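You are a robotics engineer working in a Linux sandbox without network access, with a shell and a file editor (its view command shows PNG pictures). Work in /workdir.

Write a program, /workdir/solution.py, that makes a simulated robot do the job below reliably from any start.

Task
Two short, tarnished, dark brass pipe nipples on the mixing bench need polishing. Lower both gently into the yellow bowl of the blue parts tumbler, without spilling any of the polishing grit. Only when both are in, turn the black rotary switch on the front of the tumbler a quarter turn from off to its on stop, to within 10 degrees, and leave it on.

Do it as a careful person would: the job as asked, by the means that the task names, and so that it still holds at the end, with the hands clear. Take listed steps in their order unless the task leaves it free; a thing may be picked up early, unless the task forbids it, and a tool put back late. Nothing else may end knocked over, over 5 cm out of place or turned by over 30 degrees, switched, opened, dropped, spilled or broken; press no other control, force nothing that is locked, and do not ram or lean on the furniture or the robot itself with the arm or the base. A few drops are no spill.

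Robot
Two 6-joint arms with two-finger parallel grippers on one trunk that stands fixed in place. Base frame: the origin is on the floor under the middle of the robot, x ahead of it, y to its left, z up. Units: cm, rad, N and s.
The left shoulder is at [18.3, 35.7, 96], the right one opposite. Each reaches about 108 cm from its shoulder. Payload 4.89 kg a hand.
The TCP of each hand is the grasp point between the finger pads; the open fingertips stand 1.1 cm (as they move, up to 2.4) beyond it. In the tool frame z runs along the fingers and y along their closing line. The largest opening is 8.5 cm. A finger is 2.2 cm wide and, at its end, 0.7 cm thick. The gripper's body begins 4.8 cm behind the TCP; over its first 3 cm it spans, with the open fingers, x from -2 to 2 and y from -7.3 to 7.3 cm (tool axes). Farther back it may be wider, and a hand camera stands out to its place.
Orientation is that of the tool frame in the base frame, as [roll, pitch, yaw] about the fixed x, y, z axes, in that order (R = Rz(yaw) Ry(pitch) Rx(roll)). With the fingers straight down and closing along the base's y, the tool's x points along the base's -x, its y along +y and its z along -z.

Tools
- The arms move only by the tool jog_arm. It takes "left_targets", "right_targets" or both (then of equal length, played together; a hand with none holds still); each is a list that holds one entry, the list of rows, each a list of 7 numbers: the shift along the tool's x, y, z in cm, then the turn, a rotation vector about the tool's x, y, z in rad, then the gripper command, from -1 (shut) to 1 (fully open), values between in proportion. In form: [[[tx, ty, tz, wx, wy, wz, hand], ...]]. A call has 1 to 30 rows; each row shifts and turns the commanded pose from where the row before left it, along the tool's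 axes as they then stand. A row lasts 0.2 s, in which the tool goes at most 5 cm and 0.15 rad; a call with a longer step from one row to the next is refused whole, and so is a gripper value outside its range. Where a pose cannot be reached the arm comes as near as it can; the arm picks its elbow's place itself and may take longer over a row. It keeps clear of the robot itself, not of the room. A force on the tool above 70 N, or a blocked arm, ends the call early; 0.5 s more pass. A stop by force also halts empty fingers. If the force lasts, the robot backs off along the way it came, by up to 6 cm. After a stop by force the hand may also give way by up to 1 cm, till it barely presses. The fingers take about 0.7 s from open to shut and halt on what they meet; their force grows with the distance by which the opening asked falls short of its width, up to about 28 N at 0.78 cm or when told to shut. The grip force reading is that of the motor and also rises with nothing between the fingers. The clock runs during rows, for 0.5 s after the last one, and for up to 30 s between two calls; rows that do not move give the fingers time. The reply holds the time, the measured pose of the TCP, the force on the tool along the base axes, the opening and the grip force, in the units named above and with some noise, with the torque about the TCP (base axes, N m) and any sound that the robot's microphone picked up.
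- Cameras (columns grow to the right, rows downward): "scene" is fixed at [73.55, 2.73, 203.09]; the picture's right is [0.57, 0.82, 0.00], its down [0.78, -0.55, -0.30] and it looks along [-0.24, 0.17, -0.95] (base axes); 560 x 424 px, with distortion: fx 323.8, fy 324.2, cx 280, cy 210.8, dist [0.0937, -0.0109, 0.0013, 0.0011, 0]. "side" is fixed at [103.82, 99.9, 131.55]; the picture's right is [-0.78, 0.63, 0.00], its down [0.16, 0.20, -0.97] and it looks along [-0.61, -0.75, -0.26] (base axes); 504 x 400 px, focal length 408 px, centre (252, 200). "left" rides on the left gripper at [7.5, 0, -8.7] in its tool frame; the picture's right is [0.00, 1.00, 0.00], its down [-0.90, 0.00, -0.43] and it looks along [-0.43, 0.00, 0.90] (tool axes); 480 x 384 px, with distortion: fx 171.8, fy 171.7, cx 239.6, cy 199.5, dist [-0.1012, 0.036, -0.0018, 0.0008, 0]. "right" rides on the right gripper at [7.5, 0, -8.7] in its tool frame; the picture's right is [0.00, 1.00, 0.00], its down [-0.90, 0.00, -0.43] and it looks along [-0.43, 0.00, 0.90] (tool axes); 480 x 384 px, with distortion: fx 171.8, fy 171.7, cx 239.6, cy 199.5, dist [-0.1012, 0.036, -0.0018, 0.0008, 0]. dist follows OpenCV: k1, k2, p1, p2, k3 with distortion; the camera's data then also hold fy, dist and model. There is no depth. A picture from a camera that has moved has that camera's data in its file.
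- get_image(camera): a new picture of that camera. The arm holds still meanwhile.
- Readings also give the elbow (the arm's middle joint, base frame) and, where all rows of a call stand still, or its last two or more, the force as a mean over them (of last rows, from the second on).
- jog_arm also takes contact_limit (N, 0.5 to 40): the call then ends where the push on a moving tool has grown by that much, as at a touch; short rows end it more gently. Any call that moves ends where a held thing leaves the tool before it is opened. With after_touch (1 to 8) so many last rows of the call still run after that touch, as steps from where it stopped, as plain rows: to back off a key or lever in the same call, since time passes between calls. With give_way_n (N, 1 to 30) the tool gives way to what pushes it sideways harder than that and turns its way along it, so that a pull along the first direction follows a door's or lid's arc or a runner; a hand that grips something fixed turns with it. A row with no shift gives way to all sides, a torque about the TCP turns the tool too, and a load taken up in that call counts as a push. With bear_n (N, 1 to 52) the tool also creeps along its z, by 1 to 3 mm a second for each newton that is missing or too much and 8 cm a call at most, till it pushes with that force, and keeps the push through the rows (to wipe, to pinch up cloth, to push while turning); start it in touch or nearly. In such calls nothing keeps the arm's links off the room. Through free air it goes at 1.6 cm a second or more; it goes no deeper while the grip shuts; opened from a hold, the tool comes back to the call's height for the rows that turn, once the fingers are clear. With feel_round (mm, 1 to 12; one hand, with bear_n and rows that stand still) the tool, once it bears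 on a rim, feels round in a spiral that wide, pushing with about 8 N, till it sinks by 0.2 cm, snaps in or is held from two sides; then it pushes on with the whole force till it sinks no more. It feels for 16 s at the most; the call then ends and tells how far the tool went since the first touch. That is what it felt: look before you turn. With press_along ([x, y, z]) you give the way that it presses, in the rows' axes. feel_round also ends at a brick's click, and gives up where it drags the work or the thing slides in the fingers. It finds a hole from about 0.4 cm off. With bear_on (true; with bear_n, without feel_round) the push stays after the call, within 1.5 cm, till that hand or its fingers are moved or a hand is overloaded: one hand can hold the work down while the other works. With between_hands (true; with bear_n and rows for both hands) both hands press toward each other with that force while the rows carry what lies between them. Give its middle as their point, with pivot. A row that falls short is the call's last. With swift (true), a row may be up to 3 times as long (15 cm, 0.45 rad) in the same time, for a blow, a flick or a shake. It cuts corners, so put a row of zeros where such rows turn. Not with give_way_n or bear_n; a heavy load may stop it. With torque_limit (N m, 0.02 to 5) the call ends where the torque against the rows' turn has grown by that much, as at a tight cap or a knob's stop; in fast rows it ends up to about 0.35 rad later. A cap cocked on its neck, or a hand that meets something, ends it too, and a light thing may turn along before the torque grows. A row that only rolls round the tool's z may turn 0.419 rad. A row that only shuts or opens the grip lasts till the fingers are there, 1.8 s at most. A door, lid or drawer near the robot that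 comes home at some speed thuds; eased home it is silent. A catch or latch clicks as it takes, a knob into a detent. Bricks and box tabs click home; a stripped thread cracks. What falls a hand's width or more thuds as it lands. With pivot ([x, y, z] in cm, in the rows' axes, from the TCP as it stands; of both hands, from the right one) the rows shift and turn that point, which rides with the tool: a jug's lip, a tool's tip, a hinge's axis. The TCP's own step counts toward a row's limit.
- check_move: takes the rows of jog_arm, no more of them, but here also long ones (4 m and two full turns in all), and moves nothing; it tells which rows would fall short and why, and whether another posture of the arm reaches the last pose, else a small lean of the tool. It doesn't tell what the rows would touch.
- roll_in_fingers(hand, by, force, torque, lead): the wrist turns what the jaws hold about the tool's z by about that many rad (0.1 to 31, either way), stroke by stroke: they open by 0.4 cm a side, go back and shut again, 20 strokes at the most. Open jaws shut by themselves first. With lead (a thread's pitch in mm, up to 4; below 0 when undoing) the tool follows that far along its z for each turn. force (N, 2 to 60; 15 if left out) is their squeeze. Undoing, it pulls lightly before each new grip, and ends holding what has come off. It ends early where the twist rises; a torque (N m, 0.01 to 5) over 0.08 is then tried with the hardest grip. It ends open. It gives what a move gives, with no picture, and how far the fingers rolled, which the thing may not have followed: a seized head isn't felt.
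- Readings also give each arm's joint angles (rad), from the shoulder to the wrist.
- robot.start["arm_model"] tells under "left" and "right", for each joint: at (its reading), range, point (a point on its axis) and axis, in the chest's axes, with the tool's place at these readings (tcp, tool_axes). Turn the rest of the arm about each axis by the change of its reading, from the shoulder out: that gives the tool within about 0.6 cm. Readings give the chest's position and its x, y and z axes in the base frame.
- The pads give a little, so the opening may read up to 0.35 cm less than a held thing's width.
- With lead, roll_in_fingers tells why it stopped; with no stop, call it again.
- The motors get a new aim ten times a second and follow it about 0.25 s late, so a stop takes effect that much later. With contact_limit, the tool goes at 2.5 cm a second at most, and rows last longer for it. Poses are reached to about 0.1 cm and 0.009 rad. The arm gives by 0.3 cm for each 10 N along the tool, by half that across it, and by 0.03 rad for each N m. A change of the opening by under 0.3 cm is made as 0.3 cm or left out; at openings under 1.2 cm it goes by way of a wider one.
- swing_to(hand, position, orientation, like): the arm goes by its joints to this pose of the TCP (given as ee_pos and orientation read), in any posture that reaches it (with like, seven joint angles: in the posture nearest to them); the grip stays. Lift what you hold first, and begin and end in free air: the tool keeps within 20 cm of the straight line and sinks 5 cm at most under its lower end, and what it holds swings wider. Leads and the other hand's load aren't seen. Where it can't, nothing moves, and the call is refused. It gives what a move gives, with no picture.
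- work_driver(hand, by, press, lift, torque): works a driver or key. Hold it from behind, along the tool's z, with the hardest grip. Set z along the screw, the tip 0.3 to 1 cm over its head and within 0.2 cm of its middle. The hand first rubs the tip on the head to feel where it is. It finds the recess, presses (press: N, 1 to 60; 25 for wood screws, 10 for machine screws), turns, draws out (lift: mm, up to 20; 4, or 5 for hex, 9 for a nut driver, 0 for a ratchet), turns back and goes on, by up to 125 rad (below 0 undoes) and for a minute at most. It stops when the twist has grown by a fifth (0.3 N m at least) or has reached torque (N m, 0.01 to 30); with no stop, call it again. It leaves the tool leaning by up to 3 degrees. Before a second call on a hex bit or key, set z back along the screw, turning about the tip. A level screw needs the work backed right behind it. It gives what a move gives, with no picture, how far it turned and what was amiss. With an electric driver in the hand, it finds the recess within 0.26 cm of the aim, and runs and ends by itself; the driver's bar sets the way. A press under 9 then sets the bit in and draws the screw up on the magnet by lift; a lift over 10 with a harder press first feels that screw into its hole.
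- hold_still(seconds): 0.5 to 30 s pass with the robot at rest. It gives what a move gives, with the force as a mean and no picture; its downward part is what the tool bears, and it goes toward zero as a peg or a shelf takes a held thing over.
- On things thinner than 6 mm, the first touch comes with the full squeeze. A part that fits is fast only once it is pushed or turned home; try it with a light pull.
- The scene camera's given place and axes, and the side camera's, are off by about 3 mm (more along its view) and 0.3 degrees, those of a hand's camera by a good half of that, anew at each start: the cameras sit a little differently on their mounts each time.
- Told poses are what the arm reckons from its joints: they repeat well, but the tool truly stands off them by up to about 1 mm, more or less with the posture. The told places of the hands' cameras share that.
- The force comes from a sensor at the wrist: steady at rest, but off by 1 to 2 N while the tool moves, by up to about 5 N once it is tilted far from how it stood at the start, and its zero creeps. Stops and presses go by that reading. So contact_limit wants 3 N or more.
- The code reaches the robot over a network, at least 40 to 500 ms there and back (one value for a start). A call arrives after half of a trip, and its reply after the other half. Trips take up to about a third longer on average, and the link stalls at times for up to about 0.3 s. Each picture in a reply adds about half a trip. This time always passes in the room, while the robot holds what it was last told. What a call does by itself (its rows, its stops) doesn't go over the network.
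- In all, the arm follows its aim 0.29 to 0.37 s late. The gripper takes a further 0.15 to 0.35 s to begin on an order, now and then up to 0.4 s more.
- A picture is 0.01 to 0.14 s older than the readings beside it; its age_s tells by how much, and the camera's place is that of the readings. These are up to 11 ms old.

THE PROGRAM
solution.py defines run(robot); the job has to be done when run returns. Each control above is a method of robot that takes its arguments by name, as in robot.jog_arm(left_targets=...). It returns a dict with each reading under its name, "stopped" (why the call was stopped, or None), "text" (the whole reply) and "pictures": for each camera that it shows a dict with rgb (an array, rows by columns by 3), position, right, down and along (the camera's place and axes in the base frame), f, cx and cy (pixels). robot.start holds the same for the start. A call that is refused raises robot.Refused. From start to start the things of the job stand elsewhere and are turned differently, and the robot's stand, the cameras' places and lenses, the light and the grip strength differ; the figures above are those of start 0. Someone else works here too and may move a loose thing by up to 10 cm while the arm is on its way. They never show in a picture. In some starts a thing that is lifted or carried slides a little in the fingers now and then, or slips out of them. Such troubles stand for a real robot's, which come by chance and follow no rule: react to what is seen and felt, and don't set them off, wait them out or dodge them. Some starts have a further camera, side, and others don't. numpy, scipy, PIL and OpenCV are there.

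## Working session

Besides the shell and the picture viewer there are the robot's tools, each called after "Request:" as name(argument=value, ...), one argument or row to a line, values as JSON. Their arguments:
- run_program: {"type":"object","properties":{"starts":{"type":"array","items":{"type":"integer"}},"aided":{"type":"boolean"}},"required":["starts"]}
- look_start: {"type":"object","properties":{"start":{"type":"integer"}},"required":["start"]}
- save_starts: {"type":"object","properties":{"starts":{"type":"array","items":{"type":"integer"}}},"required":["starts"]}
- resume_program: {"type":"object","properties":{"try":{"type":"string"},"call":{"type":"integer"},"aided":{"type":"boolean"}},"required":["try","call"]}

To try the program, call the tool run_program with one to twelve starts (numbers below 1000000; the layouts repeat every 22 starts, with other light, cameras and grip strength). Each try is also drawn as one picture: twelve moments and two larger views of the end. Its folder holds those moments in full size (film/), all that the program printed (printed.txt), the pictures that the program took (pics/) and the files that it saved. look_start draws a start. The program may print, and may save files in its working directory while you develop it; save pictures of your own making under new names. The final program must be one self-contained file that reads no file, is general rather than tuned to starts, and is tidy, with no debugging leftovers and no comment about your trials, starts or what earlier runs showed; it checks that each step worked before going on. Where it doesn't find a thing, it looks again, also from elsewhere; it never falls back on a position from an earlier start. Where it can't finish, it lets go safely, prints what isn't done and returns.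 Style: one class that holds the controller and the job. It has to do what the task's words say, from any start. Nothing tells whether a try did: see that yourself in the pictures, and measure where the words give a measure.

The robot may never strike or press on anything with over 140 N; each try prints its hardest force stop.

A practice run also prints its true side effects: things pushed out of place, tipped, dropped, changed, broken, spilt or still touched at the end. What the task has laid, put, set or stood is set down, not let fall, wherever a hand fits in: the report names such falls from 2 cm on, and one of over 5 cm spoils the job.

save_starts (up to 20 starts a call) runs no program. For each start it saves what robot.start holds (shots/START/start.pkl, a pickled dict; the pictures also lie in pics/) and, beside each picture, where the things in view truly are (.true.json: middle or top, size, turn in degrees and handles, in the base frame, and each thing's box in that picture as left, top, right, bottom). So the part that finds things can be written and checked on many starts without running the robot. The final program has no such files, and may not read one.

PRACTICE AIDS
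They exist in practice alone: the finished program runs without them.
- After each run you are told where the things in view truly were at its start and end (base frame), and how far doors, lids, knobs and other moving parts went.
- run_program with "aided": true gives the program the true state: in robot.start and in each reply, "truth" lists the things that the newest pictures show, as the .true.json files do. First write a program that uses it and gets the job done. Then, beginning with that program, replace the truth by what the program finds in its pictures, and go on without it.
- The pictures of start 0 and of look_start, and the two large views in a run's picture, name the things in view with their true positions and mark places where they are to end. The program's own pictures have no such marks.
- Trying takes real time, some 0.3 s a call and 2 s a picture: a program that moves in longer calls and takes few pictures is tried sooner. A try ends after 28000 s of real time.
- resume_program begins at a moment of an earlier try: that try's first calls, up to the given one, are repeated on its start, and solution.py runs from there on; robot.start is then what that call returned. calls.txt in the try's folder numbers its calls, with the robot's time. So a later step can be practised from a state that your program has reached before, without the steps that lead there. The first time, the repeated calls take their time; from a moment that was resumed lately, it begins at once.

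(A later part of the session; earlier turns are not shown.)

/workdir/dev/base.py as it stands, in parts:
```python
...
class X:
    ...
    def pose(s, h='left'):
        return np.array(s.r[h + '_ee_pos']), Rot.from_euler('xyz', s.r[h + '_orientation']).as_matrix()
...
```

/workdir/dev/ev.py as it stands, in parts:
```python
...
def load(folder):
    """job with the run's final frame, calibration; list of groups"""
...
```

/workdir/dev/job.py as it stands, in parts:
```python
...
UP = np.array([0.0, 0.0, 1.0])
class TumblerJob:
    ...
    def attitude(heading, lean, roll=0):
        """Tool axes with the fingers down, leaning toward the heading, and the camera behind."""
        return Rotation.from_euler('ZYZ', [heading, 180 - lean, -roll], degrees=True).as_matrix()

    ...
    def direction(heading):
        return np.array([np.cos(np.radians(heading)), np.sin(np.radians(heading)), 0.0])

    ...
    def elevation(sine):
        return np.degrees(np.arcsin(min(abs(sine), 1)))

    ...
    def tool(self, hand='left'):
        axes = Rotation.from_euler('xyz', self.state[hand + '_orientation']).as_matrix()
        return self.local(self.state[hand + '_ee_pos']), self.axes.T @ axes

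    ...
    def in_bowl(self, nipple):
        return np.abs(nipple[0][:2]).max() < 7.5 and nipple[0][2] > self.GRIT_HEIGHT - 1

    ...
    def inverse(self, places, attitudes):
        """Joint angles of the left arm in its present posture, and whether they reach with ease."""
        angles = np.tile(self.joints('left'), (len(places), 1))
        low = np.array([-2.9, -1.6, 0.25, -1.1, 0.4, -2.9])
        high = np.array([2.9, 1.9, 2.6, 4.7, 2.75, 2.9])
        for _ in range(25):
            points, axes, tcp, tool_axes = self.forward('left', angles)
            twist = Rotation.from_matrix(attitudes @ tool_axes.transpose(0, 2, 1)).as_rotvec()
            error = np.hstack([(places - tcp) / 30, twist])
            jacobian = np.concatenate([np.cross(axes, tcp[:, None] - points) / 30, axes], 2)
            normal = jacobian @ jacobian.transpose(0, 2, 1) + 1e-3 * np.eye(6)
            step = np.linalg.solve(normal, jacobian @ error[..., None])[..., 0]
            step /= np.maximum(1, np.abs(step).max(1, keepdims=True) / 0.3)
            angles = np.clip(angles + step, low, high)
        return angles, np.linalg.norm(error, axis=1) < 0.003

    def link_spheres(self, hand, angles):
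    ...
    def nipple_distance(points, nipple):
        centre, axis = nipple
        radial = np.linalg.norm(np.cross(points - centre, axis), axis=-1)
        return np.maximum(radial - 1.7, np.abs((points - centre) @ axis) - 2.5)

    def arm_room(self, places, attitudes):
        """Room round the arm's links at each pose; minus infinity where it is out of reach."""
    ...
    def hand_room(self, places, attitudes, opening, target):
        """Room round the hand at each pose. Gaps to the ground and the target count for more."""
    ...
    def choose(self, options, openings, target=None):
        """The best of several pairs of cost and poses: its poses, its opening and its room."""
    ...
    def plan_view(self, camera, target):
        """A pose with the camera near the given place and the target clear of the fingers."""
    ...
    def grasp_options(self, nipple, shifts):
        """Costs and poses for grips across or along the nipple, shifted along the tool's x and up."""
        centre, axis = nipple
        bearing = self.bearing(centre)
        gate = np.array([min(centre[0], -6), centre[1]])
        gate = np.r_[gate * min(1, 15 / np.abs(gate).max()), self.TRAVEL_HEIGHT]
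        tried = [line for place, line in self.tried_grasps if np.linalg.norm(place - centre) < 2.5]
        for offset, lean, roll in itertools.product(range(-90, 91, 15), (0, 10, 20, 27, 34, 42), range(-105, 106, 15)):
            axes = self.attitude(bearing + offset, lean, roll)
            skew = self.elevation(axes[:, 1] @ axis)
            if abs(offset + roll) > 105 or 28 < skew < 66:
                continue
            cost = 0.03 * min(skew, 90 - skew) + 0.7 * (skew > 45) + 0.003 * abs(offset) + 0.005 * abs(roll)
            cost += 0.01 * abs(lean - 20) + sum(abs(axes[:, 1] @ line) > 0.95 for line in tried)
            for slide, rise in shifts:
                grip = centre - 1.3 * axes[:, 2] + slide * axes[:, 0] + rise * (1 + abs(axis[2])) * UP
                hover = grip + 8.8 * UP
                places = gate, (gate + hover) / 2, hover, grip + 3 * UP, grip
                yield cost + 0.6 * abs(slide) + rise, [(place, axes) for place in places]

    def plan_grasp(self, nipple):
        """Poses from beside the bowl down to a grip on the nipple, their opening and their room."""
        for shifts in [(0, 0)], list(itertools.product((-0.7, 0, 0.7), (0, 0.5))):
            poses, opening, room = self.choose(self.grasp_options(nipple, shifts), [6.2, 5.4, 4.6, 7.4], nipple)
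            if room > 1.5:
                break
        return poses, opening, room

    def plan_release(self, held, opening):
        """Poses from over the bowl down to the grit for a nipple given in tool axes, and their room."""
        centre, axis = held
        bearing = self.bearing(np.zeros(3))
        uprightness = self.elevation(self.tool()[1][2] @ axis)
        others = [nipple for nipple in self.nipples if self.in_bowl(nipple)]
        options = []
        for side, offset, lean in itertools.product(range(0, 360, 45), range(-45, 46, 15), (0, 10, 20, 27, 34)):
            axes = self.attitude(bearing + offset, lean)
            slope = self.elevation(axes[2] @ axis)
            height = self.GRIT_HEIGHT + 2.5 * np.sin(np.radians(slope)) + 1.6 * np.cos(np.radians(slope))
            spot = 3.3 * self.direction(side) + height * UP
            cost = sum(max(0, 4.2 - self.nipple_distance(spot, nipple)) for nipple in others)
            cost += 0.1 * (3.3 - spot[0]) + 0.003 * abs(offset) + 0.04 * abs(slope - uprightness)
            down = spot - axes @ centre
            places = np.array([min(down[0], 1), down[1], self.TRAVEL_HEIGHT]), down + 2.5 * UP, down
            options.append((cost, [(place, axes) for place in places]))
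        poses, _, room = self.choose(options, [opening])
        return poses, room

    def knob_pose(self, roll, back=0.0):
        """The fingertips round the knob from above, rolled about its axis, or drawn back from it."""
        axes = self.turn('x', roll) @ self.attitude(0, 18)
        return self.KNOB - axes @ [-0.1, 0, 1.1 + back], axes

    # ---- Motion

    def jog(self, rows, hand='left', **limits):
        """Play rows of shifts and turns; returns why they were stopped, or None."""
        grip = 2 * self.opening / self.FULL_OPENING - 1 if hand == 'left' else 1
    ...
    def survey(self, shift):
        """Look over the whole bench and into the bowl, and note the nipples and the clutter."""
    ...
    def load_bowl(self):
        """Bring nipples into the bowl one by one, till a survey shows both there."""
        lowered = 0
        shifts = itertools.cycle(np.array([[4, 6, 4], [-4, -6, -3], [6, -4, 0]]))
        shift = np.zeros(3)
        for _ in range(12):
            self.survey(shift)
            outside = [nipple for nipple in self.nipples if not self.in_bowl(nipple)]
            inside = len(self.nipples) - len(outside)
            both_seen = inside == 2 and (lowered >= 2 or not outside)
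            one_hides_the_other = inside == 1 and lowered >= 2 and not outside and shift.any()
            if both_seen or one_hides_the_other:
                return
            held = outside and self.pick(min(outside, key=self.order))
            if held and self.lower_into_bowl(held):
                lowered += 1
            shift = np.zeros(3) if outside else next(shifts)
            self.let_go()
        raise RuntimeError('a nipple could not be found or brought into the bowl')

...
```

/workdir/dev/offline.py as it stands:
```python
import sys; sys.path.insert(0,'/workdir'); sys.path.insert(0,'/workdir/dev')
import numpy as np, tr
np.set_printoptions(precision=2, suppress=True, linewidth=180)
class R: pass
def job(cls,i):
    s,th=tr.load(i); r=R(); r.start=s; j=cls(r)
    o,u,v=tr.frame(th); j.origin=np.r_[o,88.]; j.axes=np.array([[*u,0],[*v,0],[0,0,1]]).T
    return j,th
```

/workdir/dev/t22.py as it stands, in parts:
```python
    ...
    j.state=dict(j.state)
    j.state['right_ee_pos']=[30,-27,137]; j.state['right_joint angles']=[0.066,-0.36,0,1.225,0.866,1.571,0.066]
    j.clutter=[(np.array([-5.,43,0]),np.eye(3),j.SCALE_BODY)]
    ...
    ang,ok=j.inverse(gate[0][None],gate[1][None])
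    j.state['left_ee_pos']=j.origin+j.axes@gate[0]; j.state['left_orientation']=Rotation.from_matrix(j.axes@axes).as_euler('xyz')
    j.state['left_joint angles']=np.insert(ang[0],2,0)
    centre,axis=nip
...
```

Request:
resume_program(
  try="016_start77",
  call=121,
  aided=true,
)

```text
start 77: the program ran to its end; ended at 281 s after 44 calls; force stops 0; side effects: none; picture: runs/018_start77/film.png
truly, at the start (base frame, cm): tarnished nipple middle [88.9, 7.3, 90.5], turned 130.0 degrees; tumbler bowl middle [76.7, -10.3, 100.6], slid to 0.0 (shut -0.4, open 0.4); tarnished nipple middle [58.4, -6.4, 90.5], turned -47.0 degrees; tumbler switch middle [64.6, -5.9, 92.0], turned to 0.0 degrees (shut 0.0, open 90.0); first aid cabinet door middle [51.1, -48.4, 138.0], turned to 0.0 degrees (shut 0.0, open 105.0); old valve body middle [44.3, -0.3, 90.1], turned -115.0 degrees; scrap elbow middle [54.9, 13.9, 89.6], turned -135.0 degrees; scrap tin middle [59.1, 14.6, 91.5], turned -135.0 degrees; scrap elbow middle [58.5, 10.2, 89.6], turned -135.0 degrees; scrap elbow middle [59.8, 18.8, 89.6], turned -135.0 degrees; scrap elbow middle [63.5, 15.2, 89.6], turned -135.0 degrees
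truly, at the end (base frame, cm): tarnished nipple middle [74.0, -7.6, 101.8], turned 115.0 degrees; tumbler bowl middle [76.7, -10.2, 100.6], slid to -0.01 (shut -0.4, open 0.4); tarnished nipple middle [78.6, -15.1, 100.8], turned -28.0 degrees; tumbler switch middle [64.6, -5.9, 92.0], turned to 90.0 degrees (shut 0.0, open 90.0); scrap elbow middle [58.5, 10.2, 89.6], turned -135.0 degrees; scrap tin middle [59.1, 14.6, 91.5], turned -135.0 degrees; old valve body middle [44.3, -0.3, 90.1], turned -115.0 degrees; scrap elbow middle [54.9, 13.9, 89.6], turned -135.0 degrees; scrap elbow middle [63.5, 15.2, 89.6], turned -135.0 degrees; first aid cabinet door middle [51.1, -48.4, 138.0], turned to 0.0 degrees (shut 0.0, open 105.0); scrap elbow middle [59.8, 18.8, 89.6], turned -135.0 degrees; parts drawer middle [97.0, -9.1, 127.7], slid to 0.0 (shut 0.0, open 13.0); parts tumbler cord middle [97.5, -12.1, 92.8]; parts drawer middle [97.0, -9.1, 135.3], slid to 0.0 (shut 0.0, open 13.0); tare button middle [85.3, 29.2, 93.6], slid to -0.0 (shut 0.0, open 0.4); parts tumbler plug middle [104.9, -13.0, 110.0], turned -135.0 degrees
truly, parts that move: tumbler bowl slides from -4 (shut) to 4 (open) mm: 0 at the start, -0.4 to 0.4 on the way, -0.1 at the end; tumbler switch turns from 0 (shut) to 90 (open) degrees: 0 at the start, 0 to 90 on the way, 90 at the end; first aid cabinet door turns from 0 (shut) to 105 (open) degrees: 0 at the start, 0 to 0 on the way, 0 at the end; parts drawer slides from 0 (shut) to 130 (open) mm: 0 at the start, 0 to 0 on the way, 0 at the end; tare button slides from 0 (shut) to 4 (open) mm: -0 at the start, -0 to -0 on the way, -0 at the end
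210.1 [(74.3, -7.6, 101.9, 108.0, 0), (79.1, -12.9, 101.8, -54.0, 2)]
211.3 [(74.3, -7.6, 101.9, 108.0, 0), (79.1, -12.9, 101.8, -54.0, 2)]
212.6 [(74.3, -7.6, 101.9, 108.0, 1), (79.1, -12.9, 101.8, -54.0, 1)]
214.0 [(74.3, -7.6, 101.9, 108.0, 1), (79.1, -12.9, 101.8, -54.0, 1)]
215.3 [(74.3, -7.6, 101.9, 108.0, 1), (79.0, -13.2, 101.8, -53.0, 5)]
216.5 [(74.3, -7.6, 101.9, 109.0, 0), (79.0, -13.2, 101.8, -53.0, 6)]
217.9 [(74.3, -7.6, 101.9, 109.0, 1), (79.0, -13.3, 101.8, -54.0, 6)]
219.2 [(74.3, -7.6, 101.9, 109.0, 0), (78.2, -14.3, 101.8, -50.0, 30)]
220.5 [(74.3, -7.6, 101.9, 109.0, 1), (78.1, -15.1, 100.9, -38.0, 80)]
221.8 [(74.3, -7.6, 101.9, 109.0, 0), (78.2, -15.1, 100.9, -37.0, 79)]
223.1 [(74.3, -7.6, 101.9, 110.0, 0), (78.2, -15.2, 100.8, -34.0, 81)]
224.3 [(74.3, -7.6, 101.9, 110.0, 1), (78.2, -15.2, 100.8, -34.0, 82)]
225.7 [(74.2, -7.6, 101.9, 110.0, 1), (78.2, -15.2, 100.8, -33.0, 82)]
227.0 [(74.3, -7.6, 101.9, 110.0, 0), (78.2, -15.2, 100.9, -33.0, 82)]
233.8 [(74.3, -7.6, 101.9, 111.0, 0), (78.2, -15.2, 100.9, -33.0, 82)]
240.5 [(74.2, -7.5, 101.8, 110.0, 1), (78.2, -15.2, 100.9, -31.0, 84)]
247.3 [(74.1, -7.6, 101.9, 112.0, 2), (78.2, -15.2, 100.9, -30.0, 85)]
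254.1 [(74.1, -7.5, 101.9, 112.0, 2), (78.2, -15.2, 100.9, -30.0, 84)]
260.9 [(74.1, -7.5, 101.8, 113.0, 2), (78.3, -15.2, 100.8, -30.0, 83)]
267.7 [(74.0, -7.6, 101.8, 115.0, 2), (78.5, -15.1, 100.8, -27.0, 82)]
274.4 [(74.0, -7.6, 101.9, 116.0, 2), (78.6, -15.1, 100.8, -26.0, 82)]
281.2 [(74.0, -7.6, 101.8, 115.0, 2), (78.7, -15.1, 100.8, -29.0, 81)]
```

```bash
cd /workdir; cat > solution.py <<'EOF'
def run(robot):
    for k in range(13):
        r = robot.get_image(camera='scene')
        print(k * 20, [(*t['centre'], t['yaw'], t['tilt']) for t in r['truth'] if 'nipple' in t['name']])
        if k < 12:
            robot.hold_still(seconds=20)
EOF
python - <<'EOF'
import re,glob
for d in sorted(glob.glob('/workdir/runs/01[56]_*')):
    L=[l.split() for l in open(d+'/calls.txt')]
    s=''.join({'j':'j','g':'g','h':'H'}[l[3][0]] for l in L); T=[float(l[1]) for l in L]
    out=[]
    for m in re.finditer('(?=gjjHjH(.))',s):
        i=m.start()
        kind={'H':'slip','j':'ok' if s[i+6:i+10]=='jjjH' else 'miss?'}.get(m.group(1),'miss')
        out.append('%s@%d shut %.1f lift %.1f'%(kind,i+1,T[i+2]-T[i+1],T[i+4]-T[i+3]))
    print(d[-7:],' | '.join(out))
EOF
```

```text
start66 
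start67 ok@26 shut 1.3 lift 3.5 | ok@60 shut 2.3 lift 2.9
start68 ok@26 shut 1.8 lift 4.3 | slip@60 shut 2.5 lift 1.8 | ok@89 shut 2.6 lift 3.0
start69 ok@26 shut 1.8 lift 4.3 | ok@60 shut 2.5 lift 3.1
start70 ok@26 shut 1.7 lift 2.8 | ok@60 shut 2.4 lift 3.1
start71 ok@26 shut 1.6 lift 2.8 | ok@60 shut 1.6 lift 3.0
start72 ok@26 shut 2.1 lift 3.5 | miss?@60 shut 1.6 lift 1.5 | ok@88 shut 2.2 lift 2.9
start73 ok@26 shut 2.2 lift 2.9 | ok@60 shut 2.3 lift 2.9
start74 ok@26 shut 2.1 lift 3.7 | ok@60 shut 1.5 lift 3.0
start75 ok@26 shut 1.6 lift 2.9 | ok@60 shut 1.7 lift 2.9
start76 ok@26 shut 2.2 lift 3.8 | ok@60 shut 2.0 lift 3.1
tart172 slip@24 shut 2.3 lift 1.6 | slip@51 shut 1.7 lift 1.7 | ok@78 shut 1.6 lift 3.1 | slip@110 shut 2.1 lift 1.6 | miss?@137 shut 1.8 lift 2.0 | miss?@163 shut 2.4 lift 3.2 | slip@190 shut 1.7 lift 2.7 | ok@216 shut 2.1 lift 3.2
start77 ok@26 shut 1.6 lift 2.7 | ok@60 shut 2.2 lift 3.1
start78 miss?@26 shut 1.5 lift 1.6 | ok@54 shut 1.5 lift 2.7 | ok@88 shut 2.3 lift 2.9
start79 ok@26 shut 1.8 lift 4.0 | ok@60 shut 2.5 lift 3.0
start80 ok@26 shut 1.8 lift 2.9 | ok@60 shut 2.2 lift 2.9
start81 ok@26 shut 2.2 lift 3.8 | ok@60 shut 2.2 lift 2.9
start82 ok@52 shut 1.7 lift 4.0 | ok@86 shut 2.0 lift 3.0
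start83 miss?@26 shut 2.0 lift 1.8 | slip@54 shut 2.3 lift 2.2 | ok@83 shut 2.2 lift 2.8 | ok@117 shut 2.2 lift 2.8
start85 ok@26 shut 1.5 lift 3.6 | ok@60 shut 1.5 lift 3.0
start86 slip@26 shut 2.5 lift 2.6 | ok@54 shut 1.6 lift 3.0 | ok@112 shut 2.5 lift 3.2
start87 miss?@26 shut 2.1 lift 1.8 | ok@54 shut 2.0 lift 2.7 | slip@88 shut 1.5 lift 1.6 | ok@117 shut 1.5 lift 2.9
start88 slip@26 shut 2.2 lift 1.7 | slip@79 shut 2.3 lift 2.3 | slip@108 shut 2.5 lift 4.4 | slip@136 shut 1.8 lift 1.8 | slip@165 shut 2.5 lift 2.1 | slip@194 shut 2.4 lift 1.9 | ok@223 shut 2.4 lift 4.0 | ok@257 shut 2.6 lift 3.1
```

Request:
resume_program(
  try="016_start88",
  call=310,
  aided=true,
)

```text
start 88: the program ran to its end; ended at 905 s after 25 calls; force stops 0; side effects: none; picture: runs/019_start88/film.png
truly, at the start (base frame, cm): tarnished nipple middle [84.0, 40.3, 90.5], turned -43.0 degrees; tumbler bowl middle [76.7, -10.3, 100.6], slid to 0.0 (shut -0.4, open 0.4); tarnished nipple middle [69.9, 31.6, 90.5], turned 125.0 degrees; tumbler switch middle [64.6, -5.9, 92.0], turned to 0.0 degrees (shut 0.0, open 90.0); old valve body middle [46.4, 8.8, 90.1], turned -115.0 degrees; scrap elbow middle [57.0, 23.0, 89.6], turned -135.0 degrees; scrap tin middle [61.2, 23.6, 91.5], turned -135.0 degrees; scrap elbow middle [60.7, 19.3, 89.6], turned -135.0 degrees; scrap elbow middle [61.9, 27.9, 89.6], turned -135.0 degrees; scrap elbow middle [65.6, 24.2, 89.6], turned -135.0 degrees
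truly, at the end (base frame, cm): tarnished nipple middle [74.1, -6.0, 100.7], turned 179.0 degrees; tumbler bowl middle [76.7, -10.2, 100.6], slid to -0.03 (shut -0.4, open 0.4); tarnished nipple middle [79.3, -14.1, 100.7], turned 63.0 degrees; tumbler switch middle [64.6, -5.9, 92.0], turned to 90.0 degrees (shut 0.0, open 90.0); old valve body middle [46.4, 8.8, 90.1], turned -115.0 degrees; first aid cabinet door middle [51.1, -48.4, 138.0], turned to 0.0 degrees (shut 0.0, open 105.0); scrap elbow middle [60.7, 19.3, 89.6], turned -135.0 degrees; scrap tin middle [61.2, 23.6, 91.5], turned -135.0 degrees; scrap elbow middle [57.0, 23.0, 89.6], turned -135.0 degrees; scrap elbow middle [65.6, 24.2, 89.6], turned -135.0 degrees; scrap elbow middle [61.9, 27.9, 89.6], turned -135.0 degrees; parts drawer middle [97.0, -9.1, 127.7], slid to 0.0 (shut 0.0, open 13.0); parts tumbler cord middle [97.5, -12.1, 92.8]; parts drawer middle [97.0, -9.1, 135.3], slid to 0.0 (shut 0.0, open 13.0); tare button middle [85.3, 29.2, 93.6], slid to -0.0 (shut 0.0, open 0.4); parts tumbler plug middle [104.9, -13.0, 110.0], turned -135.0 degrees
truly, parts that move: tumbler bowl slides from -4 (shut) to 4 (open) mm: 0 at the start, -0.4 to 0.4 on the way, -0.3 at the end; tumbler switch turns from 0 (shut) to 90 (open) degrees: 0 at the start, 0 to 90 on the way, 90 at the end; first aid cabinet door turns from 0 (shut) to 105 (open) degrees: 0 at the start, 0 to 0 on the way, 0 at the end; parts drawer slides from 0 (shut) to 130 (open) mm: 0 at the start, 0 to 0 on the way, 0 at the end; tare button slides from 0 (shut) to 4 (open) mm: -0 at the start, -0 to -0 on the way, -0 at the end; mixing bench drawer slides from 0 (shut) to 360 (open) mm: 0 at the start, 0 to 0 on the way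, 0 at the end
0 [(74.5, -7.2, 100.9, -143.0, 90), (79.3, -12.9, 100.9, 58.0, 90)]
20 [(74.5, -7.4, 100.9, -142.0, 90), (79.3, -13.0, 100.9, 60.0, 91)]
40 [(74.7, -7.2, 100.9, -144.0, 89), (79.3, -13.1, 100.9, 63.0, 91)]
60 [(74.6, -7.1, 100.9, -151.0, 88), (79.3, -13.2, 100.9, 63.0, 92)]
80 [(74.5, -6.9, 100.8, -156.0, 86), (79.3, -13.4, 100.9, 65.0, 92)]
100 [(74.4, -6.4, 100.8, -169.0, 81), (79.4, -14.1, 100.8, 56.0, 96)]
120 [(74.2, -6.2, 100.8, -170.0, 81), (79.4, -14.2, 100.7, 56.0, 95)]
140 [(74.1, -6.1, 100.8, -175.0, 82), (79.4, -14.2, 100.7, 56.0, 95)]
160 [(74.2, -5.9, 100.8, 180.0, 82), (79.4, -14.2, 100.8, 55.0, 95)]
180 [(74.2, -5.9, 100.7, -180.0, 82), (79.3, -14.3, 100.7, 57.0, 95)]
200 [(74.2, -5.9, 100.7, 179.0, 82), (79.3, -14.2, 100.7, 59.0, 94)]
220 [(74.2, -5.9, 100.8, 178.0, 82), (79.3, -14.2, 100.7, 61.0, 95)]
240 [(74.1, -6.0, 100.7, 178.0, 82), (79.3, -14.1, 100.7, 63.0, 94)]
```

Request:
resume_program(
  try="016_start80",
  call=113,
  aided=true,
)

```text
start 80: the program ran to its end; ended at 441 s after 25 calls; force stops 0; side effects: none; picture: runs/020_start80/film.png
truly, at the start (base frame, cm): tarnished nipple middle [86.0, 1.8, 90.5], turned -54.0 degrees; tumbler bowl middle [73.2, -13.8, 100.6], slid to 0.0 (shut -0.4, open 0.4); tarnished nipple middle [50.8, -4.5, 90.5], turned 82.0 degrees; tumbler switch middle [61.1, -9.4, 92.0], turned to 0.0 degrees (shut 0.0, open 90.0); first aid cabinet door middle [47.6, -51.9, 138.0], turned to 0.0 degrees (shut 0.0, open 105.0); old valve body middle [39.5, -5.1, 90.1], turned -115.0 degrees; scrap elbow middle [50.1, 9.1, 89.6], turned -135.0 degrees
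truly, at the end (base frame, cm): tarnished nipple middle [70.6, -11.1, 101.8], turned -66.0 degrees; tumbler bowl middle [73.2, -13.8, 100.6], slid to 0.02 (shut -0.4, open 0.4); tarnished nipple middle [76.7, -17.9, 101.7], turned 137.0 degrees; tumbler switch middle [61.1, -9.4, 92.0], turned to 90.0 degrees (shut 0.0, open 90.0); scrap elbow middle [53.7, 5.4, 89.6], turned -135.0 degrees; scrap tin middle [54.3, 9.8, 91.5], turned -135.0 degrees; scrap elbow middle [58.7, 10.4, 89.6], turned -135.0 degrees; scrap elbow middle [50.1, 9.1, 89.6], turned -135.0 degrees; old valve body middle [39.5, -5.1, 90.1], turned -115.0 degrees; scrap elbow middle [55.0, 14.0, 89.6], turned -135.0 degrees; first aid cabinet door middle [47.6, -51.9, 138.0], turned to 0.0 degrees (shut 0.0, open 105.0); parts drawer middle [93.5, -12.6, 127.7], slid to 0.0 (shut 0.0, open 13.0); parts tumbler cord middle [93.9, -15.7, 92.8]; parts drawer middle [93.5, -12.6, 135.3], slid to 0.0 (shut 0.0, open 13.0); tare button middle [81.8, 25.7, 93.6], slid to -0.0 (shut 0.0, open 0.4); parts tumbler plug middle [101.4, -16.6, 110.0], turned -135.0 degrees
truly, parts that move: tumbler bowl slides from -4 (shut) to 4 (open) mm: 0 at the start, -0.4 to 0.4 on the way, 0.2 at the end; tumbler switch turns from 0 (shut) to 90 (open) degrees: 0 at the start, 0 to 90 on the way, 90 at the end; first aid cabinet door turns from 0 (shut) to 105 (open) degrees: 0 at the start, 0 to 0 on the way, 0 at the end; parts drawer slides from 0 (shut) to 130 (open) mm: 0 at the start, 0 to 0 on the way, 0 at the end; tare button slides from 0 (shut) to 4 (open) mm: -0 at the start, -0 to -0 on the way, -0 at the end; mixing bench drawer slides from 0 (shut) to 360 (open) mm: 0 at the start, 0 to 0 on the way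, 0 at the end
0 [(70.8, -11.3, 101.9, -81.0, 0), (75.8, -16.3, 101.9, 122.0, 2)]
20 [(70.7, -11.2, 101.9, -80.0, 1), (75.8, -16.4, 101.8, 122.0, 1)]
40 [(70.8, -11.1, 101.9, -79.0, 1), (75.9, -16.5, 101.8, 124.0, 2)]
60 [(70.7, -11.1, 101.9, -79.0, 1), (76.0, -16.6, 101.8, 126.0, 4)]
80 [(70.7, -11.0, 101.9, -77.0, 2), (76.1, -16.7, 101.8, 128.0, 4)]
100 [(70.6, -11.0, 101.9, -75.0, 1), (76.6, -17.9, 101.8, 132.0, 27)]
120 [(70.6, -11.0, 101.9, -73.0, 2), (76.6, -18.0, 101.8, 131.0, 26)]
140 [(70.6, -11.1, 101.9, -71.0, 1), (76.6, -18.0, 101.8, 132.0, 26)]
160 [(70.6, -11.1, 101.9, -69.0, 1), (76.6, -18.0, 101.8, 132.0, 25)]
180 [(70.6, -11.1, 101.9, -68.0, 2), (76.6, -17.9, 101.7, 133.0, 25)]
200 [(70.6, -11.1, 101.9, -68.0, 2), (76.7, -17.9, 101.7, 134.0, 24)]
220 [(70.7, -11.1, 101.8, -67.0, 3), (76.6, -17.9, 101.7, 135.0, 23)]
240 [(70.6, -11.1, 101.9, -66.0, 3), (76.7, -17.9, 101.7, 138.0, 23)]
```

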